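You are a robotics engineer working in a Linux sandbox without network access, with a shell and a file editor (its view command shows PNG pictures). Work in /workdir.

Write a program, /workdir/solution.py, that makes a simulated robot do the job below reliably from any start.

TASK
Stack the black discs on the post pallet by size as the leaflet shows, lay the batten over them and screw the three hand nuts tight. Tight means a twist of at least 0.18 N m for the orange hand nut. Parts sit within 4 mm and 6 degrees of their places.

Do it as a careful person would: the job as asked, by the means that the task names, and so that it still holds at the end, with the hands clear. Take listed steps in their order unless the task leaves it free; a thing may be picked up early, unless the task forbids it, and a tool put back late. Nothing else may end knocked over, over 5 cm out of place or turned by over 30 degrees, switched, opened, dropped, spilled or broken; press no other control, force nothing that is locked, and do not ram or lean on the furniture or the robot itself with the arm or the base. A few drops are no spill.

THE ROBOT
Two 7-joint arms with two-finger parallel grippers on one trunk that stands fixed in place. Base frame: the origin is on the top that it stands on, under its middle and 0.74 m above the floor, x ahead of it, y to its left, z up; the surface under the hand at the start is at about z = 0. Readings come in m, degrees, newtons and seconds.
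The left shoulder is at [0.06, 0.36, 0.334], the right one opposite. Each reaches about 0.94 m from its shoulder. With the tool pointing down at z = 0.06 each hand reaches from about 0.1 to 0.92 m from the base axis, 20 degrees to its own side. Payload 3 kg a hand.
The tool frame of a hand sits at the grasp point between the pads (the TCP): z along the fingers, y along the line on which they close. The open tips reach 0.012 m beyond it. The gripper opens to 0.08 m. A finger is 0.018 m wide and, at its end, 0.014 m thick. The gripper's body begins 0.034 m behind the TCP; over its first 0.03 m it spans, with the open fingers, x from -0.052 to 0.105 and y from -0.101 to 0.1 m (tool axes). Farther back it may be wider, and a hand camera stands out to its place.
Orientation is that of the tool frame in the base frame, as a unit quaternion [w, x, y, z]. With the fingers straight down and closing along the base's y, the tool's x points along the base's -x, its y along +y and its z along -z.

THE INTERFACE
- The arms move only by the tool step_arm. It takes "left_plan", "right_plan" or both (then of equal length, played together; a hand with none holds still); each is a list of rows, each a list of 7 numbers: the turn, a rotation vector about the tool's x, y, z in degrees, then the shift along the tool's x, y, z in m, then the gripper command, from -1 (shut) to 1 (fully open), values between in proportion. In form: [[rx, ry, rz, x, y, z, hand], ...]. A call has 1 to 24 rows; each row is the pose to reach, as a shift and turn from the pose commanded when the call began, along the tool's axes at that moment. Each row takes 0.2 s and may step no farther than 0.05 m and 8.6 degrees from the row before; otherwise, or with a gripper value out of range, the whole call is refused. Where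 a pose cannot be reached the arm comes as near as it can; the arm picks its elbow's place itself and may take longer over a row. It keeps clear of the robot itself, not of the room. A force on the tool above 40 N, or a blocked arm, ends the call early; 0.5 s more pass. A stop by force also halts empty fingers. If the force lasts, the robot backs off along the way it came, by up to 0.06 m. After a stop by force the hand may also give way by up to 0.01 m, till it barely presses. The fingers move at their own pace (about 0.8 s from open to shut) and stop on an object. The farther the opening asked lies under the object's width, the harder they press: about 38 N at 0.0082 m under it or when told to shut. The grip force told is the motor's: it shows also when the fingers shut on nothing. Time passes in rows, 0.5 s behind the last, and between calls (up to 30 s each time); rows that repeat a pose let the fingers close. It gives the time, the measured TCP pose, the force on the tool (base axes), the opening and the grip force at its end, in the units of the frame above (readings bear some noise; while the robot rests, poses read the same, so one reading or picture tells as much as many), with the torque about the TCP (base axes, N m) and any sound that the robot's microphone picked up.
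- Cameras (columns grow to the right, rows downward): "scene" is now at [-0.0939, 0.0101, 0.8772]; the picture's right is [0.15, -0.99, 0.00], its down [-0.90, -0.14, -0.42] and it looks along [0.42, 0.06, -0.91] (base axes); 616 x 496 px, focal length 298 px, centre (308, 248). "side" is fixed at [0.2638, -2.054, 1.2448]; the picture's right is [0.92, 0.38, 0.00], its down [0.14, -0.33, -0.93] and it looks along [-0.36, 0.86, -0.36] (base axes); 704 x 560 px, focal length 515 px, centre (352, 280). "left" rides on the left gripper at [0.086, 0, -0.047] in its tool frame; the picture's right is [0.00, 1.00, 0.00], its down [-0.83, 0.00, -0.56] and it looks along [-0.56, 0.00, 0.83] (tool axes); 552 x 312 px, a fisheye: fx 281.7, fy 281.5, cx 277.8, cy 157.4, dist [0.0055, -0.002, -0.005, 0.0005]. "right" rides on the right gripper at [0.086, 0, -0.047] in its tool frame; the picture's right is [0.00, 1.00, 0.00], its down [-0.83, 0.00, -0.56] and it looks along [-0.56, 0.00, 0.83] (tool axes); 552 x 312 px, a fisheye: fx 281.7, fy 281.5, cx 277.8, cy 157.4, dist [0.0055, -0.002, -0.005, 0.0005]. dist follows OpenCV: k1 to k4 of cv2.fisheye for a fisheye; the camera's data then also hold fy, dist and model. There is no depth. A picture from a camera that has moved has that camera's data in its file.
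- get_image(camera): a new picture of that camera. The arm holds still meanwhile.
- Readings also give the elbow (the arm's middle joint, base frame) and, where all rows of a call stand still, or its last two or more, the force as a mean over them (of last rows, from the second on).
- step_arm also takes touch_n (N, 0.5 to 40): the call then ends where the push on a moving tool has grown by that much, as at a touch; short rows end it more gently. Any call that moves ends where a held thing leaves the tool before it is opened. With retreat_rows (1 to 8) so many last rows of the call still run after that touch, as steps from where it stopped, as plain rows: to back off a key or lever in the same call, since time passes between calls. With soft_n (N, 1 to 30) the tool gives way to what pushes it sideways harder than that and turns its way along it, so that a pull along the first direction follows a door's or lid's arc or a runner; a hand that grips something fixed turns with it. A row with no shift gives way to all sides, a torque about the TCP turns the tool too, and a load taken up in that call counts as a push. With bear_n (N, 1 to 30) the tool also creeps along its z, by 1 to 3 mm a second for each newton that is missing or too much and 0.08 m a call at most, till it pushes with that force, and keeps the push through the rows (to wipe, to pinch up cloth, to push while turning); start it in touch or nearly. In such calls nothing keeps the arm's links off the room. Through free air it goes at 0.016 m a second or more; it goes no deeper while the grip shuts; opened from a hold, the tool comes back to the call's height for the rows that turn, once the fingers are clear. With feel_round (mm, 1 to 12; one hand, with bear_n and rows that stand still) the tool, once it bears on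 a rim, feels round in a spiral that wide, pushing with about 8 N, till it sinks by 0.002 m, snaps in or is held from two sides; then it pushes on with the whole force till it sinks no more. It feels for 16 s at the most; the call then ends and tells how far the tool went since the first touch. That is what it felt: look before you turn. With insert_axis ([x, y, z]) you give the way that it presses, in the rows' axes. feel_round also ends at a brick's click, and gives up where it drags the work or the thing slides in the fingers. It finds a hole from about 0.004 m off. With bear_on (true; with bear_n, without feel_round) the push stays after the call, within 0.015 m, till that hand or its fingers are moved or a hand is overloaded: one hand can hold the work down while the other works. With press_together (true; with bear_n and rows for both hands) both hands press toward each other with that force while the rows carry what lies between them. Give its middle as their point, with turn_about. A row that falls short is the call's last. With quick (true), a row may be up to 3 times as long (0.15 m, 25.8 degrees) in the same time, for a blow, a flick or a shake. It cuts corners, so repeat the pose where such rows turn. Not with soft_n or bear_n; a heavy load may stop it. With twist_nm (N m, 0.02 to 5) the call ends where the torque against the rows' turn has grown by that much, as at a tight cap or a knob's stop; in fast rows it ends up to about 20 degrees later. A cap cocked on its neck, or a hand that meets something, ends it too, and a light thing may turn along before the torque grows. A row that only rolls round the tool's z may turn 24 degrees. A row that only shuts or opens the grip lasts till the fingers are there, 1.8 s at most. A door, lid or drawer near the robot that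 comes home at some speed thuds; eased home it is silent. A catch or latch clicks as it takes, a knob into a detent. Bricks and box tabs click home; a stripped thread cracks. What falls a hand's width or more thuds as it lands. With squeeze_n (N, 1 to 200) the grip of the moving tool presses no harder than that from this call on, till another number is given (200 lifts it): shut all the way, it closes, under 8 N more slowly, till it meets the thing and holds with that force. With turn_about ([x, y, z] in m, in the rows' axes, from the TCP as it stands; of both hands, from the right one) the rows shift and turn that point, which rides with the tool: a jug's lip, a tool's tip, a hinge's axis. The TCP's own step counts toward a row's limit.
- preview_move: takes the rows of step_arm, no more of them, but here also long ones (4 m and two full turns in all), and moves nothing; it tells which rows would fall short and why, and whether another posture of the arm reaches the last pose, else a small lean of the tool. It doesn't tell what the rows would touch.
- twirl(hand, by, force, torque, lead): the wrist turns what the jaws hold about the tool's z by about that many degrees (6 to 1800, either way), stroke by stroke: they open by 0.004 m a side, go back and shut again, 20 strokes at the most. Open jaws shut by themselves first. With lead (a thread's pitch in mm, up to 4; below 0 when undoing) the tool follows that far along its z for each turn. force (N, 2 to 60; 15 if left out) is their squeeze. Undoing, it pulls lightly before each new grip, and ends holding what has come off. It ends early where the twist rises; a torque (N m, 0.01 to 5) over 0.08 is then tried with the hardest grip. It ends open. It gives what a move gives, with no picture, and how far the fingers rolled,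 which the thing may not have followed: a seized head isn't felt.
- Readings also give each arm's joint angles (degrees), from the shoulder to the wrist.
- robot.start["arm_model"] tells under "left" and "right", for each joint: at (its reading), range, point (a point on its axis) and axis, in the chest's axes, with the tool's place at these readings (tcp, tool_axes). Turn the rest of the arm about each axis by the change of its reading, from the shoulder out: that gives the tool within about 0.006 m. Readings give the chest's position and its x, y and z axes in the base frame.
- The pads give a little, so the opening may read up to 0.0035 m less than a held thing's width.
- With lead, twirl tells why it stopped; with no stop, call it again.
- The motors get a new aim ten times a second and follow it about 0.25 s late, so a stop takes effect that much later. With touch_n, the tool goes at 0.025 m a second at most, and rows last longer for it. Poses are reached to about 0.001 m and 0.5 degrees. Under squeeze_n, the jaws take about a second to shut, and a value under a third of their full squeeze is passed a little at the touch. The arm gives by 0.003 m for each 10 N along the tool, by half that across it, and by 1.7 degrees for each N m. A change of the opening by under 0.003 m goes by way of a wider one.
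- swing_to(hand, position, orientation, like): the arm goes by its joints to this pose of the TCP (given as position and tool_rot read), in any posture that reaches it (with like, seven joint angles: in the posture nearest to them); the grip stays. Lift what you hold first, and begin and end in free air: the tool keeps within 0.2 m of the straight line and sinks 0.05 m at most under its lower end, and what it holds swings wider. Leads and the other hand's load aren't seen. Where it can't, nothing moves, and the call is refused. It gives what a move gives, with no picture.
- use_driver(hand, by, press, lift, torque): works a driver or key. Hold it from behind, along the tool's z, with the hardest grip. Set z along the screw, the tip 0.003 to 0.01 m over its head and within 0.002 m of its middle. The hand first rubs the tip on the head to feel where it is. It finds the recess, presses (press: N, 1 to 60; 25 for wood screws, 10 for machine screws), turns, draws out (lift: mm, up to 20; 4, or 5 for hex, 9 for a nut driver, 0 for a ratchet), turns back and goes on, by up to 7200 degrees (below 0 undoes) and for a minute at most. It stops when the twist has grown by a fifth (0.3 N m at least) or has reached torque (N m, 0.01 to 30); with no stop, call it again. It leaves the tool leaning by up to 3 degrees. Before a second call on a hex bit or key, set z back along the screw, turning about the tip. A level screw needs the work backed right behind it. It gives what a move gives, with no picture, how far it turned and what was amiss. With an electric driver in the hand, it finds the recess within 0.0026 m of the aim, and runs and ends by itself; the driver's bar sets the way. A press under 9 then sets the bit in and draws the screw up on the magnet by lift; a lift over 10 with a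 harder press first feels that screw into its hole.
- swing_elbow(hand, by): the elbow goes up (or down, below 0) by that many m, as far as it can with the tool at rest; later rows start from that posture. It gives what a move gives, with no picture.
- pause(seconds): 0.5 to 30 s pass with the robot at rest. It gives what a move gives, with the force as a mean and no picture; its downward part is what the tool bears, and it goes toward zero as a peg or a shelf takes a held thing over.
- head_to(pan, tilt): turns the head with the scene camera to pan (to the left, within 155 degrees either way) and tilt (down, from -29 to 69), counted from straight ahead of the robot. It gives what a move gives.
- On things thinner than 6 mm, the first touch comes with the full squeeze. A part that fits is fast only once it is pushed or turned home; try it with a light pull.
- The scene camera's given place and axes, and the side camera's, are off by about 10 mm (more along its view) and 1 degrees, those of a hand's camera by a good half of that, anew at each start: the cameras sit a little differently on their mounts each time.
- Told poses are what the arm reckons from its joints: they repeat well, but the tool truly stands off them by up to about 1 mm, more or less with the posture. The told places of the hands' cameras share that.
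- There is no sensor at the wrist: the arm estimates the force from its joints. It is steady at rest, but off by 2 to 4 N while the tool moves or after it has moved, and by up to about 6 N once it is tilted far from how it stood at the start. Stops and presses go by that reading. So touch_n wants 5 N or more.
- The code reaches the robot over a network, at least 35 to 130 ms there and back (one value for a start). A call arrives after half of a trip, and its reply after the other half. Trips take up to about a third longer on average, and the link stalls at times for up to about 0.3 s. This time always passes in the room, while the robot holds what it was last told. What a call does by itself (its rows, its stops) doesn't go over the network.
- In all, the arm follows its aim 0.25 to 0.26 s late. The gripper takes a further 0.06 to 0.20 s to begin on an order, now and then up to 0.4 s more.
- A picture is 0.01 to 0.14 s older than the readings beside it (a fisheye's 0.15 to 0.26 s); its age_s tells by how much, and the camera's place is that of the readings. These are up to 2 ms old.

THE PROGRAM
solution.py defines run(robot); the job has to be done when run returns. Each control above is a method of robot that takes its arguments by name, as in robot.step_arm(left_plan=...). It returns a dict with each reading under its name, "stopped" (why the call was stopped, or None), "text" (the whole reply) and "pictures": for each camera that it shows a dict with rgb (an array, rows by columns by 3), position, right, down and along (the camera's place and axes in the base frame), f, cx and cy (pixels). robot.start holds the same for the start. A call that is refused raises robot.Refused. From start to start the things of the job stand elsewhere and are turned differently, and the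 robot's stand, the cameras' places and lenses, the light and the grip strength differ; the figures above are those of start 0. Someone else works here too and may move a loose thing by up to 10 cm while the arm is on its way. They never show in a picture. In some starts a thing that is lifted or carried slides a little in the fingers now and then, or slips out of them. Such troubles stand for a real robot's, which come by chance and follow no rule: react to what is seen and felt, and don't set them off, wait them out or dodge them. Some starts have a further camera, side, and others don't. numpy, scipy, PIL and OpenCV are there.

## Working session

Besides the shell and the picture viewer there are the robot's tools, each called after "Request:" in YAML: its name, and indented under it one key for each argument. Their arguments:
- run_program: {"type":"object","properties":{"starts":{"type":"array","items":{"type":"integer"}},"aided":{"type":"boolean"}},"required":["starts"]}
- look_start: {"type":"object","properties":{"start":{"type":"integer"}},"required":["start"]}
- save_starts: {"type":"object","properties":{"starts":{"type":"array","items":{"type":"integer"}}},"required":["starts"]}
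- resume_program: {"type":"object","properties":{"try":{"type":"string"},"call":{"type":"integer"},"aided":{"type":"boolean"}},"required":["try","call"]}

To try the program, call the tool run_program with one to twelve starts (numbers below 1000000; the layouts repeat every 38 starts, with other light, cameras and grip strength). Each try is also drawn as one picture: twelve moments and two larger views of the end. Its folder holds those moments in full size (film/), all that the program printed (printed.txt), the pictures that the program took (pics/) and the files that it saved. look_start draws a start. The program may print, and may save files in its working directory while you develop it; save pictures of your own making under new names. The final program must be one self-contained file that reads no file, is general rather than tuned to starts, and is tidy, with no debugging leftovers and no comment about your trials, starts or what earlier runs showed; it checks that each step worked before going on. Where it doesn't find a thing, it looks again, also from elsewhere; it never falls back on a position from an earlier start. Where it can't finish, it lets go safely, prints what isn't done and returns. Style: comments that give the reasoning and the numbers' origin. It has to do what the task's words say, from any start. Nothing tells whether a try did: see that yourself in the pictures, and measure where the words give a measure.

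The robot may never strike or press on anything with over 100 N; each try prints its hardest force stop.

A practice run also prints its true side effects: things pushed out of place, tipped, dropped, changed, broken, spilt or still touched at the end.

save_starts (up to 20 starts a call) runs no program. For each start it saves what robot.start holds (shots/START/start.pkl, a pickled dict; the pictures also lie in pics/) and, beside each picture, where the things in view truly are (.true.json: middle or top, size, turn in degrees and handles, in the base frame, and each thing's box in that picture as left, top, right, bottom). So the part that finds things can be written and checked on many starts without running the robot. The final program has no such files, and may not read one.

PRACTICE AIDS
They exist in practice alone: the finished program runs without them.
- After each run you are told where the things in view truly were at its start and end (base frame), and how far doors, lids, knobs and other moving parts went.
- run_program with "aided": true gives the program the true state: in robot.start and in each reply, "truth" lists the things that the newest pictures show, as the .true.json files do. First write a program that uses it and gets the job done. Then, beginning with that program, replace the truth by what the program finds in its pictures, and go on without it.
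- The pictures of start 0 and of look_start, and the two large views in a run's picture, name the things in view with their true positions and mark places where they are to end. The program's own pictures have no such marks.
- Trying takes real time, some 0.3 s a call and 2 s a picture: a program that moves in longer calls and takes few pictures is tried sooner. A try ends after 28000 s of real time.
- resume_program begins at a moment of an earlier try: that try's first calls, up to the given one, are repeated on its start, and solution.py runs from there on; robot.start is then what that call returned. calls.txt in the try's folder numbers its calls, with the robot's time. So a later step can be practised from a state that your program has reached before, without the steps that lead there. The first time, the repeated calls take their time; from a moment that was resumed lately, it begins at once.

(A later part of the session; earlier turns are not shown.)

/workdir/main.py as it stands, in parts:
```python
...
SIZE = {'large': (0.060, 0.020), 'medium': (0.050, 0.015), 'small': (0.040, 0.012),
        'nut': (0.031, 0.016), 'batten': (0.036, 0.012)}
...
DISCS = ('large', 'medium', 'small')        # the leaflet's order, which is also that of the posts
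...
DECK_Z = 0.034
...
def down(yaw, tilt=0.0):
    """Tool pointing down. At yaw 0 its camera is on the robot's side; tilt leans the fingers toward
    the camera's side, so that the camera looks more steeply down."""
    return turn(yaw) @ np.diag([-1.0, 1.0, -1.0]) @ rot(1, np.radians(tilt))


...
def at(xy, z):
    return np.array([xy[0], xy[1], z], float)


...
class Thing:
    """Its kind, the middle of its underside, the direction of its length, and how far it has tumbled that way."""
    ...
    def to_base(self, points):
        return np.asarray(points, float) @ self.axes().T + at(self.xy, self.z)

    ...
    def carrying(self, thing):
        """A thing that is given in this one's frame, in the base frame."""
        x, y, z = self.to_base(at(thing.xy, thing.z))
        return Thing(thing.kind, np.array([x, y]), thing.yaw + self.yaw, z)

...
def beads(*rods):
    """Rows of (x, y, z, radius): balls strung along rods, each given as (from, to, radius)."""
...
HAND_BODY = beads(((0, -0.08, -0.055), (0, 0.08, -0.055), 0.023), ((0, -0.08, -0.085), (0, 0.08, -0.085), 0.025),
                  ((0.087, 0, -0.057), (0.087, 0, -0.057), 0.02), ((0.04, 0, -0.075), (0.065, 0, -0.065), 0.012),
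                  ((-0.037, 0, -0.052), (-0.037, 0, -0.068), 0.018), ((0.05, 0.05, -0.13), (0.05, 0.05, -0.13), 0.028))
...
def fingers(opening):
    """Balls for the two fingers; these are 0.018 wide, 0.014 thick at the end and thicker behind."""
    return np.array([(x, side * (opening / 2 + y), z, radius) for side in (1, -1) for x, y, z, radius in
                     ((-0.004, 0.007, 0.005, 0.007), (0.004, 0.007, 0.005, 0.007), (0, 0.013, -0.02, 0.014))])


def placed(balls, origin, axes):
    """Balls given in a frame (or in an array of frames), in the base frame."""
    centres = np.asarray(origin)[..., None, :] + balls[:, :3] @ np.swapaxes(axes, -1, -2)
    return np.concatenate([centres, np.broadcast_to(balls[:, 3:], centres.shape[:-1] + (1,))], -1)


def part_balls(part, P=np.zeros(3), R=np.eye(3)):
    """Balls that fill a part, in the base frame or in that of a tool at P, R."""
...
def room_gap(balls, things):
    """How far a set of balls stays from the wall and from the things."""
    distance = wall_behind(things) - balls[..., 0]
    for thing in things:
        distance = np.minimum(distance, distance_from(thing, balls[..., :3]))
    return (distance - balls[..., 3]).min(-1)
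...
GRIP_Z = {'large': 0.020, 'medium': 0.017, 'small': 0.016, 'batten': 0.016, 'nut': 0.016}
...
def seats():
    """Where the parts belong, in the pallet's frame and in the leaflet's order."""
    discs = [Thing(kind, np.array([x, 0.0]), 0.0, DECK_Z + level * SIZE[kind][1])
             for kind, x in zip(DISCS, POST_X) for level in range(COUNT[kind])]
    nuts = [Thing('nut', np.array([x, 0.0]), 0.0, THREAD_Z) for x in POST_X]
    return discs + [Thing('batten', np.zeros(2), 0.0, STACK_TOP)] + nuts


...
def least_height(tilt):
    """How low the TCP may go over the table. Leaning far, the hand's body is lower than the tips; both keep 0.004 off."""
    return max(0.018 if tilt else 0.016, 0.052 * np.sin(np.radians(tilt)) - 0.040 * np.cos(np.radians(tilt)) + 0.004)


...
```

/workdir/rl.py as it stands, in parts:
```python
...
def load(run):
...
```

```bash
cd /workdir && cat > t37.py <<'E'
from main import *
import pickle,sys
W=pickle.load(open('world.pkl','rb'))
FL=beads(((0,0,-0.237),(0,0,-0.137),0.047))
def best(part,things,mode):
    r,h=SIZE[part.kind][0]/2,SIZE[part.kind][1]
    yaws=np.arange(0,360,15 if mode=='old' else 7.5); tilts=(0,15,-15,30,-25,40,45,50,55) if mode=='old' else range(-25,56,10)
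    P=[];R=[]
    for t in tilts:
        z=part.z+(max(GRIP_Z[part.kind],least_height(t)) if mode!='drag' else h+0.012*np.cos(np.radians(t))+0.009*abs(np.sin(np.radians(t))))
        offs=[(0,0)] if mode=='old' else [(0,0),(0.008,0),(-0.008,0)] if mode=='dense' else [(r-0.004,0),(-r+0.004,0),(0,r),(0,-r)]
        for y in yaws:
            for o in offs: P.append(at(part.xy,z)+down(y)@(o[0]-(0.012*np.sin(np.radians(t)) if mode=='drag' else 0),o[1],0)); R.append(down(y,t))
    P,R=np.array(P),np.array(R)
    return np.minimum(room_gap(placed(np.concatenate([HAND_BODY,FL]),P,R),things),room_gap(placed(fingers(0 if mode=='drag' else 2*r+0.008),P,R),things)+0.005).max()
n,kind=int(sys.argv[1]),sys.argv[2]
pal,leaf=[Thing(*t) for t in W[n][:2]]; mounted=[pal.carrying(s) for s in seats()[:13 if kind=='nut' else 11]]
tall=[pal,leaf]+[m for m in mounted if m.z>0.07]
print(n,kind,'gap',leaf.xy[0]-0.0965-pal.xy[0])
for y in np.arange(0.2,-0.001,-0.0125):
    rows=['','','']
    for x in np.arange(-0.19,0.191,0.019):
        xy=pal.to_base([x,y,0])[:2]; ondeck=abs(x)<0.15 and abs(y)<0.07
        p=Thing(kind,xy,0,DECK_Z*ondeck)
        bad=room_gap(part_balls(p),[pal,leaf]+[m for m in mounted if m.kind in DISCS])<-0.0005
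        for i,mode in enumerate(('old','dense','drag')):
            if bad: rows[i]+=' '; continue
            b=best(p,tall,mode); rows[i]+='.' if b>0.007 else 'o' if b>0.002 else '#'
    print('%.3f'%y,' | '.join(rows))
E
export OMP_NUM_THREADS=1 OPENBLAS_NUM_THREADS=1; (python3 t37.py 8 small > /tmp/a.txt; python3 t37.py 3 nut >> /tmp/a.txt) & (python3 t37.py 8 nut > /tmp/b.txt; python3 t37.py 5 medium >> /tmp/b.txt); wait; cat /tmp/a.txt /tmp/b.txt
```

```text
8 small gap 0.1280526361813834
0.200                       |                       |                      
0.188                       |                       |                      
0.175                       |                       |                      
0.162                       |                       |                      
0.150                       |                       |                      
0.137 .                     | .                     | .                    
0.125 ...oo                 | ....o                 | .....                
0.112 ...oo####             | .....o###             | ......ooo            
0.100 ....##########        | .....o########        | ......oo#oo#oo       
0.087 ..                    | ..                    | ..                   
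0.075 ..                 #. | ..                 o. | ..                 ..
0.062 .. ............... o. | .. ............... .. | .. ............... ..
0.050 .. ...o....o...... o. | .. ............... .. | .. ............... ..
0.037 .. .   #o   ... .. o. | .. .   ..   ... .. .. | .. .   ..   ... .. ..
0.025 ..      #   o.   . o. | ..      o   ..   . .. | ..      .   ..   . ..
0.012 ..           #   . .. | ..           o   . .. | ..           .   . ..
-0.000 ..                 .. | ..                 .. | ..                 ..
3 nut gap 0.1853726213514485
0.200 .                     | .                     | .                    
0.188 .                     | .                     | .                    
0.175 .                  .. | .                  .. | .                  ..
0.162 ..................... | ..................... | .....................
0.150 ..................... | ..................... | .....................
0.137 ..................... | ..................... | .....................
0.125 ..................... | ..................... | .....................
0.112 ..................... | ..................... | .....................
0.100 ..................... | ..................... | .....................
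0.087 ....ooo.............. | .....o............... | .....................
0.075 ..                 .. | ..                 .. | ..                 ..
0.062 .. ............... .. | .. ............... .. | .. ............... ..
0.050 .. ............... .. | .. ............... .. | .. ............... ..
0.037 .. .   ooo oo..... .. | .. .   ... ....... .. | .. .   ... ....... ..
0.025 .. .   ##   ##   . .. | .. .   #o   o.   . .. | .. .   ..   ..   . ..
0.012 ..      #   ##   . .. | ..      #   ##   . .. | ..      o   oo   . ..
-0.000 ..           #   o .. | ..           #   . .. | ..           #   . ..
8 nut gap 0.1280526361813834
0.200                       |                       |                      
0.188                       |                       |                      
0.175                       |                       |                      
0.162                       |                       |                      
0.150                       |                       |                      
0.137 ..o                   | ...                   | ...                  
0.125 ...oo##               | ....o##               | ......o              
0.112 ...oo######           | .....o#####           | ......oo###          
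0.100 ....o##########       | .....##########       | ......oo#######      
0.087 ...o###############   | ....o##############   | .....o############.  
0.075 ..                 #o | ..                 o. | ..                 ..
0.062 .. .....oo#oooooo. o. | .. .......o....... .. | .. ............... ..
0.050 .. ..oo..ooooooooo o. | .. .......o....... .. | .. ............... ..
0.037 .. .   ooo o..o#o. o. | .. .   ... ....o.. .. | .. .   ... ....... ..
0.025 .. .   ##   ##   o o. | .. .   #o   oo   . .. | .. .   ..   ..   . ..
0.012 ..      #   ##   . .. | ..      #   ##   . .. | ..      o   oo   . ..
-0.000 ..           #   o .. | ..           #   . .. | ..           #   . ..
5 medium gap 0.11783963665104558
0.200                       |                       |                      
0.188                       |                       |                      
0.175                       |                       |                      
0.162                       |                       |                      
0.150                       |                       |                      
0.137                       |                       |                      
0.125                       |                       |                      
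0.112                       |                       |                      
0.100                       |                       |                      
0.087 oo                 #. | ..                 .. | ..                 ..
0.075 .                   . | .                   . | .                   .
0.062 .  ...............  . | .  ...............  . | .  ...............  .
0.050 .  .   ...oo......  . | .  .   ...........  . | .  .   ...........  .
0.037 .       o   ..   .  . | .       .   ..   .  . | .       .   ..   .  .
0.025 .            o   .  . | .            .   .  . | .            .   .  .
0.012 .                   . | .                   . | .                   .
-0.000 .                   . | .                   . | .                   .
```

```bash
cd /workdir && cat build.sh && wc -l src/*.py
```

```text
#!/bin/bash
# usage: build.sh [extra dev file ...]
cd /workdir; cat src/[a-z]_*.py > main.py; cat main.py "$@" > solution.py; python3 -m pyflakes main.py 2>/dev/null; python3 -c "import ast;ast.parse(open('solution.py').read())"
  108 src/a_head.py
  163 src/b_arm.py
  269 src/c_motion.py
   91 src/d_shot.py
  141 src/e_pallet.py
  213 src/f_parts.py
  110 src/f_stray.py
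  192 src/g_table.py
  494 src/h_job.py
   15 src/i_run.py
 1796 total
```

```bash
cd /workdir && cat src/a_head.py src/b_arm.py src/c_motion.py
```

```text
"""Load the post pallet: 3 large, 4 medium and 5 small discs, the batten, three hand nuts.

Everything is found with the two hand cameras, whose mounts are first calibrated on the pallet.
Lengths are in metres and in the base frame; angles are in degrees unless a comment says otherwise.
"""
from dataclasses import dataclass, replace
from itertools import chain, product

import cv2
import numpy as np
from numpy.linalg import norm
from scipy.optimize import least_squares
from scipy.spatial.transform import Rotation

HANDS = ('left', 'right')
SIDE = {'left': 1, 'right': -1}
OTHER = {'left': 'right', 'right': 'left'}
UP = np.array([0.0, 0.0, 1.0])

# The parts as they measure: (diameter or width, height), and how many of each the leaflet asks for.
SIZE = {'large': (0.060, 0.020), 'medium': (0.050, 0.015), 'small': (0.040, 0.012),
        'nut': (0.031, 0.016), 'batten': (0.036, 0.012)}
COUNT = {'large': 3, 'medium': 4, 'small': 5, 'batten': 1, 'nut': 3}
DISCS = ('large', 'medium', 'small')        # the leaflet's order, which is also that of the posts
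BATTEN_LENGTH = 0.250

# The pallet, in its own frame: x runs from the post for large discs to that for small ones.
DECK_SIZE = (0.300, 0.140)
DECK_Z = 0.034
POST_X = (-0.095, 0.0, 0.095)
POST_RADIUS = 0.004
POST_TOP = 0.124
STACK_TOP = 0.094                           # every full stack is 0.060 high

# The leaflet is a folded card that stands like a tent: length, depth at the foot, height.
LEAFLET_SIZE = (0.420, 0.193, 0.265)


def rot(axis, angle):
    """Rotation matrices about a coordinate axis; the angle (radians) may be an array."""
    angle = np.asarray(angle, float)
    R = np.zeros(angle.shape + (3, 3))
    i, j = (axis + 1) % 3, (axis + 2) % 3
    R[..., axis, axis] = 1
    R[..., i, i] = R[..., j, j] = np.cos(angle)
    R[..., j, i] = np.sin(angle)
    R[..., i, j] = -np.sin(angle)
    return R


def turn(yaw):
    return rot(2, np.radians(yaw))


def down(yaw, tilt=0.0):
    """Tool pointing down. At yaw 0 its camera is on the robot's side; tilt leans the fingers toward
    the camera's side, so that the camera looks more steeply down."""
    return turn(yaw) @ np.diag([-1.0, 1.0, -1.0]) @ rot(1, np.radians(tilt))


def yaw_of(R):
    return np.degrees(np.arctan2(-R[0, 1], R[1, 1]))


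def tilt_of(R):
    return np.degrees(np.arctan2(R[2, 0], -R[2, 2]))


def wrap(angle, period=360.0):
    return (angle + period / 2) % period - period / 2


def at(xy, z):
    return np.array([xy[0], xy[1], z], float)


@dataclass(eq=False)
class Thing:
    """Its kind, the middle of its underside, the direction of its length, and how far it has tumbled that way."""
    kind: str
    xy: np.ndarray
    yaw: float = 0.0
    z: float = 0.0
    lean: float = 0.0

    def axes(self):
        return turn(self.yaw) @ rot(1, np.radians(self.lean)) if self.lean else turn(self.yaw)

    def to_base(self, points):
        return np.asarray(points, float) @ self.axes().T + at(self.xy, self.z)

    def to_own(self, points):
        return (np.asarray(points, float) - at(self.xy, self.z)) @ self.axes()

    def middle(self):
        return self.to_base(SIZE[self.kind][1] / 2 * UP)

    def carrying(self, thing):
        """A thing that is given in this one's frame, in the base frame."""
        x, y, z = self.to_base(at(thing.xy, thing.z))
        return Thing(thing.kind, np.array([x, y]), thing.yaw + self.yaw, z)

    def seeing(self, thing):
        """A thing that is given in the base frame, in this one's frame."""
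        x, y, z = self.to_own(at(thing.xy, thing.z))
        return Thing(thing.kind, np.array([x, y]), thing.yaw - self.yaw, z)


# ---------------------------------------------------------------------------------------------
# The arms' geometry, to choose postures and to keep off the room (the robot does not see to that)
# ---------------------------------------------------------------------------------------------

# From robot.start["arm_model"]: with all joints at zero, the joints turn about z, y, z, y, z, y, z.
JOINT_RANGE = np.radians([[-164, 164], [-99, 99], [-164, 164], [6, 174], [-164, 164], [-33, 179],
                          [-209, 119]])
UPPER_ARM = np.array([0.0825, 0.0, 0.316])          # shoulder to elbow
FOREARM = np.array([-0.0825, 0.0, 0.384])           # elbow to wrist
WRIST_TO_TCP = np.array([-0.088, 0.0, 0.207])


def shoulder(hand):
    return np.array([0.06, 0.36 * SIDE[hand], 0.334])


def joint_signs(hand):
    """The readings of the two arms are mirror images of each other."""
    return np.array([-SIDE[hand], 1] * 3 + [-SIDE[hand]])


def link_frames(hand, q):
    """Origin and axes of the seven links for joint angles q (radians, one posture a row)."""
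    angles = np.asarray(q) * joint_signs(hand)
    axes, R = [], np.eye(3)
    for i in range(7):
        R = R @ rot(1 if i % 2 else 2, angles[..., i])
        axes.append(R)
    start = shoulder(hand) + np.zeros(angles.shape[:-1] + (3,))
    elbow = start + axes[2] @ UPPER_ARM
    wrist = elbow + axes[3] @ FOREARM
    tcp = wrist + axes[5] @ WRIST_TO_TCP
    return list(zip([start, start, start, elbow, wrist, wrist, tcp], axes))


def plain_posture(hand, P, R):
    """The joint angles (radians) for a tool pose with the elbow straight up and the forearm hardly rolled, or None.

    Each angle of the last joint fixes the wrist's place, and that fixes the shoulder and the elbow."""
    a7 = np.radians(np.arange(-205, 116)) * joint_signs(hand)[6]
    R6 = R @ rot(2, -a7)
    reach = P - R6 @ WRIST_TO_TCP - shoulder(hand)
    upper, fore = norm(UPPER_ARM), norm(FOREARM)
    cosine = ((reach ** 2).sum(1) - upper ** 2 - fore ** 2) / (2 * upper * fore)
    a4 = np.arccos(cosine.clip(-1, 1)) + np.arctan2(UPPER_ARM[0], UPPER_ARM[2]) - np.arctan2(FOREARM[0], FOREARM[2])
    in2 = UPPER_ARM + rot(1, a4) @ FOREARM
    a1 = np.arctan2(reach[:, 1], reach[:, 0])
    a2 = np.arctan2(norm(reach[:, :2], axis=1), reach[:, 2]) - np.arctan2(in2[:, 0], in2[:, 2])
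    # The two joints that remain must make up this turn, which they can only where its entry [2, 1] is nil.
    rest = rot(1, -a2 - a4) @ rot(2, -a1) @ R6
    a5, a6 = np.arctan2(-rest[:, 0, 1], rest[:, 1, 1]), np.arctan2(-rest[:, 2, 0], rest[:, 2, 2])
    q = np.stack([a1, a2, 0 * a1, a4, a5, a6, a7], 1) * joint_signs(hand)
    beyond = (abs(cosine) >= 1) | (abs(a5) > 1.0) | ((q < JOINT_RANGE[:, 0]) | (q > JOINT_RANGE[:, 1])).any(1)
    miss = abs(rest[:, 2, 1]) + beyond
    return q[miss.argmin()] if miss.min() < 0.012 else None


def beads(*rods):
    """Rows of (x, y, z, radius): balls strung along rods, each given as (from, to, radius)."""
    rows = []
    for a, b, radius in rods:
        count = int(np.ceil(norm(np.subtract(b, a)) / (0.8 * radius))) + 1
        rows += [(*centre, radius) for centre in np.linspace(a, b, count)]
    return np.array(rows)


# The outlines of the links, each in its own frame, as the cameras show them.
ARM_FOOT = beads(((0, 0, -0.32), (0, 0, -0.29), 0.071), ((0, 0, -0.26), (0, 0, -0.19), 0.062),
                 ((-0.09, -0.04, -0.30), (-0.09, 0.04, -0.30), 0.065))
LINKS = [beads(((0, 0, -0.17), (0, -0.03, -0.10), 0.058), ((0, -0.03, -0.10), (0, -0.07, 0), 0.058)),
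         beads(((0, 0, 0), (0, 0.07, 0), 0.058), ((0, 0.07, 0), (0, 0, 0.19), 0.058)),
         beads(((0, 0, 0.21), (0.0825, 0.055, 0.316), 0.058)),
         beads(((0, 0, 0), (0, -0.055, 0), 0.058), ((0, -0.055, 0), (-0.0825, 0, 0.12), 0.058)),
         beads(((0, 0, -0.24), (0, 0.01, -0.19), 0.057), ((0, 0.06, -0.16), (0, 0.085, -0.04), 0.036),
               ((0, 0.04, 0), (0, 0.08, 0), 0.05)),
         beads(((0, 0, 0), (-0.088, 0, -0.03), 0.052), ((-0.088, 0, 0.02), (-0.088, 0, 0.07), 0.047))]
HAND_BODY = beads(((0, -0.08, -0.055), (0, 0.08, -0.055), 0.023), ((0, -0.08, -0.085), (0, 0.08, -0.085), 0.025),
                  ((0.087, 0, -0.057), (0.087, 0, -0.057), 0.02), ((0.04, 0, -0.075), (0.065, 0, -0.065), 0.012),
                  ((-0.037, 0, -0.052), (-0.037, 0, -0.068), 0.018), ((0.05, 0.05, -0.13), (0.05, 0.05, -0.13), 0.028))
TRUNK = beads(((0, 0, 0.005), (0, 0, 0.035), 0.052), ((0, 0, 0.12), (-0.1, 0, 0.85), 0.022),     # foot and pole
              *[((-0.08, y, 0.09), (0.055, y, 0.09), 0.017) for y in (-0.012, 0.012)])             # their bracket


def fingers(opening):
    """Balls for the two fingers; these are 0.018 wide, 0.014 thick at the end and thicker behind."""
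    return np.array([(x, side * (opening / 2 + y), z, radius) for side in (1, -1) for x, y, z, radius in
                     ((-0.004, 0.007, 0.005, 0.007), (0.004, 0.007, 0.005, 0.007), (0, 0.013, -0.02, 0.014))])


def placed(balls, origin, axes):
    """Balls given in a frame (or in an array of frames), in the base frame."""
    centres = np.asarray(origin)[..., None, :] + balls[:, :3] @ np.swapaxes(axes, -1, -2)
    return np.concatenate([centres, np.broadcast_to(balls[:, 3:], centres.shape[:-1] + (1,))], -1)


def part_balls(part, P=np.zeros(3), R=np.eye(3)):
    """Balls that fill a part, in the base frame or in that of a tool at P, R."""
    width, height = SIZE[part.kind]
    if part.kind == 'batten':
        end = BATTEN_LENGTH / 2 - 0.005
        balls = beads(*[((-end, y, height / 2), (end, y, height / 2), 0.008) for y in (-0.011, 0.011)])
    else:
        balls = np.array([(*turn(angle)[:2, 0] * (width - height) / 2, height / 2, height / 2) for angle in range(0, 360, 30)])
    return np.column_stack([(part.to_base(balls[:, :3]) - P) @ R, balls[:, 3]])


def gap(a, b):
    """The least distance between two sets of balls."""
    apart = norm(a[..., :, None, :3] - b[..., None, :, :3], axis=-1)
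    return (apart - a[..., :, None, 3] - b[..., None, :, 3]).min((-1, -2))


def arm_balls(hand, q):
    return [placed(balls, *frame) for balls, frame in zip(LINKS + [HAND_BODY], link_frames(hand, q))]


def robot_gap(hand, q, other_q):
    """How much room an arm in the postures q has to its own column, the trunk and the other arm.

    The robot itself halts an arm about 0.03 from its column and 0.035 from the other arm."""
    links = arm_balls(hand, q)
    inner, outer, moving = (np.concatenate(some, -2) for some in (links[:2], links[4:], links[2:]))
    other = OTHER[hand]
    other_arm = np.concatenate([placed(ARM_FOOT, shoulder(other), np.eye(3))] + arm_balls(other, other_q))
    return np.min([gap(outer, placed(ARM_FOOT, shoulder(hand), np.eye(3))) - 0.025, gap(outer, inner) - 0.025,
                   gap(moving, other_arm) - 0.03, gap(moving, TRUNK)], 0)


def slab_distance(sideways, above):
    """Distance from an upright body, given how far a point lies beside it and above it."""
    return np.hypot(sideways.clip(0), above.clip(0)) + np.maximum(sideways, above).clip(None, 0)


def distance_from(thing, points):
    """How far points are from a thing on the table; below zero inside it."""
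    x, y, z = np.moveaxis(thing.to_own(points), -1, 0)
    if thing.kind == 'leaflet':
        length, depth, height = LEAFLET_SIZE
        off_face = (abs(y) * height + (z - height) * depth / 2) / np.hypot(height, depth / 2)
        return slab_distance(abs(x) - length / 2, np.maximum(off_face, z - height))
    if thing.kind == 'pallet':
        deck = slab_distance(slab_distance(abs(x) - DECK_SIZE[0] / 2, abs(y) - DECK_SIZE[1] / 2), z - DECK_Z)
        from_post = np.hypot(np.minimum(abs(x), abs(abs(x) - POST_X[2])), y)
        return np.minimum(deck, slab_distance(from_post - POST_RADIUS, z - POST_TOP))
    width, height = SIZE[thing.kind]
    if thing.kind == 'batten':
        return slab_distance(slab_distance(abs(x) - BATTEN_LENGTH / 2, abs(y) - width / 2), z - height)
    return slab_distance(np.hypot(x, y) - width / 2, np.maximum(z - height, -z) if thing.lean else z - height)


def wall_behind(things):
    """How near the wall may be: the leaflet stands before it, and till that is found the table's depth of 0.68 counts."""
    length, depth, _ = LEAFLET_SIZE
    return max((thing.xy[0] + abs(turn(thing.yaw)[0, :2]) @ (length, depth) / 2
                for thing in things if thing.kind == 'leaflet'), default=0.68)


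def room_gap(balls, things):
    """How far a set of balls stays from the wall and from the things."""
    distance = wall_behind(things) - balls[..., 0]
    for thing in things:
        distance = np.minimum(distance, distance_from(thing, balls[..., :3]))
    return (distance - balls[..., 3]).min(-1)
# ---------------------------------------------------------------------------------------------
# Moving the arms
# ---------------------------------------------------------------------------------------------

# With the tool down and the elbow up, the elbow's stop keeps the TCP 0.30 from the shoulder's
# axis, and the arm is straight at 0.79.
PLAIN_REACH = (0.315, 0.765)
TWIST_RANGE = (-195, 105)                   # the last joint's range, less a margin
SWERVE = 25                                 # takes a hand between its column and the trunk out to the front
CARRY_Z = 0.16                              # fingers and load clear the posts from here up
SAFE_Z = 0.34                               # fingers and load clear the leaflet from here up
# Parked outward and back, an arm turns the narrow side of its shoulder to the other one. It reaches out
# so far that its upper arm leans; upright, that would leave the shoulder free to turn.
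PARK = {hand: (np.array([-0.39, 0.81 * SIDE[hand], 0.42]), down(135 * SIDE[hand])) for hand in HANDS}
PARKED = {hand: plain_posture(hand, *PARK[hand]) for hand in HANDS}
TOUCH_N = 7                                 # the force reading is off by up to 4 N while moving
GENTLY = 0.002                              # a row's length: 0.01 a second
NO_LOAD = np.zeros((0, 4))
FEET = np.concatenate([TRUNK] + [placed(ARM_FOOT, shoulder(hand), np.eye(3)) for hand in HANDS])


class Setback(Exception):
    """A step did not work out; it may be worth another try."""


def reach_of(hand, xy):
    """Distance and bearing of a place from the shoulder's axis."""
    x, y = (np.asarray(xy)[..., :2] - shoulder(hand)[:2]).T
    return np.hypot(x, y), np.degrees(np.arctan2(y, x))


def out_of_reach(hand, xy, margin=0.0):
    """How far a place lies outside the ring that the hand reaches in the plain posture."""
    reach = reach_of(hand, xy)[0]
    return np.maximum(PLAIN_REACH[0] + margin - reach, reach - PLAIN_REACH[1] + margin).clip(0)


def twist_of(hand, xy, yaw):
    """The last joint's angle in the plain posture."""
    return wrap(SIDE[hand] * (yaw - reach_of(hand, xy)[1]) + 45) - 45


def can_twist(hand, xy, yaw):
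    return TWIST_RANGE[0] < twist_of(hand, xy, yaw) < TWIST_RANGE[1]


def to_polar(hand, P, R):
    """A pose as (reach, bearing, z, twist, tilt): straight lines in these go round the arm's own
    column and never turn the last joint past its stops."""
    return np.array([*reach_of(hand, P), P[2], twist_of(hand, P, yaw_of(R)), tilt_of(R)])


def from_polar(hand, polar):
    reach, bearing, z, twist, tilt = polar
    return at(shoulder(hand) + reach * turn(bearing)[:, 0], z), down(bearing + SIDE[hand] * twist, tilt)


def angle_between(A, B):
    return np.degrees(Rotation.from_matrix(A.T @ B).magnitude())


def polar_line(hand, a, b, stride):
    """Poses from a to b, one for each row, starting and ending at half speed."""
    sweep = np.radians(abs(b[1] - a[1])) * max(a[0], b[0])
    length = norm([sweep, b[0] - a[0], b[2] - a[2]])
    angle = abs(b[1] - a[1] + SIDE[hand] * (b[3] - a[3])) + abs(b[4] - a[4])
    count = int(np.ceil(max(length / stride, angle / 8.0) - 0.02))
    shares = (np.arange(count) + 0.5) / max(count, 1)
    return [from_polar(hand, a + (b - a) * share) for share in (*shares, 1.0)] if count else []


def legs_between(hand, corners, stride):
    return [polar_line(hand, a, b, stride) for a, b in zip(corners, corners[1:])]


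def way_up(polar, height, swerve, nearest=PLAIN_REACH[0]):
    """The corners, in polar terms, of a way up to a height. Near its column an arm has little room to
    rise, so it first goes outward, and before that swerves to the front if the trunk is in the way."""
    corners = np.array([polar] * 4)
    if polar[0] < nearest:
        corners[1:, 1] -= np.sign(polar[1]) * swerve
        corners[2:, 0] = nearest
    corners[3, 2] = max(polar[2], height)
    return corners


def first_roomy(options, room_of, ample=0.02, least=0.007):
    """The first option with ample room, else the roomiest if that will do, else None."""
    best = None
    for option in options:
        room = room_of(option)
        if room >= ample:
            return option
        if room >= least:
            best, least = option, room
    return best


class Arms:
    """Moves the hands to poses in the base frame, round the things that it is told of."""

    def __init__(self, robot):
        self.robot = robot
        self.reading = robot.start
        self.aim = {hand: self.pose(hand) for hand in HANDS}       # rows count from this pose
        self.jaws = {hand: 0.08 for hand in HANDS}                 # the opening asked for
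        self.load = {hand: NO_LOAD for hand in HANDS}              # balls in the tool's frame

    def pose(self, hand):
        w, x, y, z = self.reading[hand + '_tool_rot']
        return np.array(self.reading[hand + '_position']), Rotation.from_quat([x, y, z, w]).as_matrix()

    def joints(self, hand):
        return np.radians(self.reading[hand + '_joint angles'])

    def opening(self, hand):
        return self.reading[hand + '_opening']

    def note(self, hand, reading, aim=None):
        """Keeps a reply. Returns whether the hand got to its aim; if not, it goes on from where it is."""
        def within(length, angle):
            P, R = self.pose(hand)
            return aim is not None and not reading['stopped'] and norm(P - aim[0]) < length and angle_between(R, aim[1]) < angle

        self.reading = reading
        if aim is not None and not reading['stopped'] and not within(0.0025, 1.5):
            self.reading = self.robot.pause(seconds=0.5)            # after fast rows the arm lags
        self.aim[hand] = aim if within(0.0025, 1.5) else self.pose(hand)
        return within(0.004, 2)

    def follow(self, hand, poses, **options):
        """Plays poses as rows. Twenty rows of 8 degrees keep a call under half a turn."""
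        for first in range(0, len(poses), 20):
            P0, R0 = self.aim[hand]
            rows = [[*Rotation.from_matrix(R0.T @ R).as_rotvec(degrees=True), *(R0.T @ (P - P0)),
                     self.jaws[hand] / 0.04 - 1] for P, R in poses[first:first + 20]]
            reading = self.robot.step_arm(**{hand + '_plan': np.array(rows).tolist()}, **options)
            if not self.note(hand, reading, poses[first + len(rows) - 1]):
                return False
        return True

    def straight(self, hand, P, R=None, stride=0.03, **options):
        P0, R0 = self.aim[hand]
        R = R0 if R is None else R
        count = max(1, int(np.ceil(max(norm(P - P0) / stride, angle_between(R0, R) / 8.0))))
        swing = Rotation.from_matrix(R0.T @ R).as_rotvec()
        return self.follow(hand, [(P0 + (P - P0) * share, R0 @ Rotation.from_rotvec(swing * share).as_matrix())
                                  for share in np.arange(1, count + 1) / count], **options)

    def rise(self, hand, z):
        P = self.aim[hand][0]
        return P[2] >= z or self.straight(hand, at(P, z))

    def lower(self, hand, z, stride=0.004):
        """Straight down to a height, feeling for a touch. Returns whether the way was free.

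        The stride sets the speed; where a touch is likely, GENTLY keeps its jolt near 20 N."""
        return self.straight(hand, at(self.aim[hand][0], z), stride=stride, touch_n=TOUCH_N)

    def settle(self, hand, xy):
        """Takes out a sideways miss. The joints stick, so it is no use going for less than 0.0006."""
        for _ in range(3):
            miss = at(xy - self.pose(hand)[0][:2], 0)
            if norm(miss) > 0.0006:
                self.straight(hand, self.aim[hand][0] + miss)

    def roll(self, hand, by, step, opening, sink=0.0, **options):
        """Sets the jaws, then turns the tool about its own z and sinks along it. Returns the angle turned."""
        P, R = self.aim[hand]
        count = int(np.ceil(abs(by) / step))
        shares = np.arange(0 if opening != self.jaws[hand] else 1, count + 1) / count
        self.jaws[hand] = opening
        rows = [[0.0, 0.0, by * share, 0.0, 0.0, sink * share, opening / 0.04 - 1] for share in shares]
        reading = self.robot.step_arm(**{hand + '_plan': np.array(rows).tolist()}, **options)
        self.note(hand, reading, (P + sink * R[:, 2], R @ turn(by)))
        return by + wrap(yaw_of(R) - yaw_of(self.pose(hand)[1]) - by)

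    def grip(self, hand, opening, **options):
        self.jaws[hand] = float(np.clip(opening, 0, 0.08))
        self.follow(hand, [self.aim[hand]], **options)

    def swing(self, hand, P, R):
        """Goes by the joints to a pose, in the plain posture. Returns whether it got there; None if the robot will not."""
        x, y, z, w = Rotation.from_matrix(R).as_quat().tolist()
        try:
            reading = self.robot.swing_to(hand=hand, position=P.tolist(), orientation=[w, x, y, z],
                                          like=np.degrees(plain_posture(hand, P, R)).tolist())
        except self.robot.Refused:
            return None
        return self.note(hand, reading, (P, R))

    def clearance(self, hand, q, things, opening=None):
        """How far the arm in the postures q, with its load, stays from the robot and from the things."""
        tool = link_frames(hand, q)[-1]
        tips = placed(np.concatenate([fingers(opening or self.jaws[hand] or self.opening(hand)), self.load[hand]]), *tool)
        links = np.concatenate(arm_balls(hand, q)[2:], -2)
        # The fingers go where they are sent to within 0.002; the rest gets 0.005 more room.
        # The other arm is parked whenever this one works.
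        return np.min([robot_gap(hand, q, PARKED[OTHER[hand]]), room_gap(links, things),
                       (links[..., 2] - links[..., 3]).min(-1) + 0.005,
                       room_gap(tips, things) + 0.005, gap(tips, FEET) + 0.005], 0)

    def path_clearance(self, hand, poses, things, opening=None):
        q = [plain_posture(hand, P, R) for P, R in poses]
        if any(posture is None for posture in q):
            return -1.0
        return self.clearance(hand, np.array(q), things, opening).min()

    def way_to(self, hand, P, R, things):
        """Three runs of poses that lead up, across and down to a pose in the plain posture, or None.

        The first choice is just over the posts, in case someone has shifted the pallet."""
        start, goal = to_polar(hand, *self.aim[hand]), to_polar(hand, P, R)
        stride = 0.03 if len(self.load[hand]) else 0.045

        def way_at(height, swerve, nearest, farthest):
            up, onto = way_up(start, height, swerve, nearest), way_up(goal, height, swerve, nearest)[::-1]
            corners = np.array([*up, up[-1], onto[0], *onto])
            corners[4:6, 0] = corners[4:6, 0].clip(None, farthest)      # drawn in, it passes in front of the leaflet
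            legs = legs_between(hand, corners, stride)
            return sum(legs[:4], []), legs[4], sum(legs[5:], [])

        ways = (way_at(height, swerve, nearest, farthest)
                for swerve, nearest in ((0, PLAIN_REACH[0]), (SWERVE, PLAIN_REACH[0]), (0, 0))
                for height in (CARRY_Z, 0.24, SAFE_Z, 0.10, 0.06) for farthest in (1, 0.42))
        ends = self.path_clearance(hand, [self.aim[hand], (P, R)], things)
        return first_roomy(ways, lambda way: self.path_clearance(hand, sum(way, [(P, R)]), things),
                           np.clip(ends - 0.002, 0.006, 0.03), 0.006)

    def cross(self, hand, poses):
        """Goes along a line in polar terms. Over rows the robot would let the elbow drift, so the arm swings:
        in pieces that are so short that it keeps within 0.017 of the line."""
        (near, first), (far, last) = reach_of(hand, self.aim[hand][0]), reach_of(hand, poses[-1][0])
        for piece in np.array_split(np.arange(len(poses)), 1 + int(max(abs(last - first) / 80, abs(far - near) / 0.2))):
            there = self.swing(hand, *poses[piece[-1]])
            if there is None:                # rows are let nearer to the robot itself than swings
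                there = self.follow(hand, [poses[i] for i in piece])
            if not there:
                return False
        return True

    def go(self, hand, way):
        if way is None:
            raise Setback('no free way for the %s hand' % hand)
        up, across, onto = way
        if len(across) < 4 or min(across[0][0][2], across[-1][0][2]) < CARRY_Z - 0.001:     # low down, rows are truer
            there = self.follow(hand, up + across + onto)
        else:
            there = self.follow(hand, up) and self.cross(hand, across) and self.follow(hand, onto)
        if not there:
            raise Setback('the %s hand did not get through (%s)' % (hand, self.reading['stopped']))

    def travel(self, hand, P, R, things):
        way = self.way_to(hand, P, R, things)
        if way is None and not len(self.load[hand]):        # it may take one height to get out and another to get in
            self.go(hand, self.way_to(hand, *self.stage(hand), things))
            way = self.way_to(hand, P, R, things)
        self.go(hand, way)

    def stage(self, hand):
        """A free pose high up ahead of the arm's column."""
        bearing = np.clip(SIDE[hand] * reach_of(hand, self.aim[hand][0])[1], -30, 60) * SIDE[hand]
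        return from_polar(hand, (0.40, bearing, 0.30, -90, 0))

    def straighten(self, hand):
        """Brings an arm in free air back into the plain posture; over many rows its elbow drifts."""
        plain = plain_posture(hand, *self.aim[hand])
        if plain is not None and self.aim[hand][0][2] > 0.15 and abs(plain - self.joints(hand)).max() > 0.3:
            self.swing(hand, *self.aim[hand])
```

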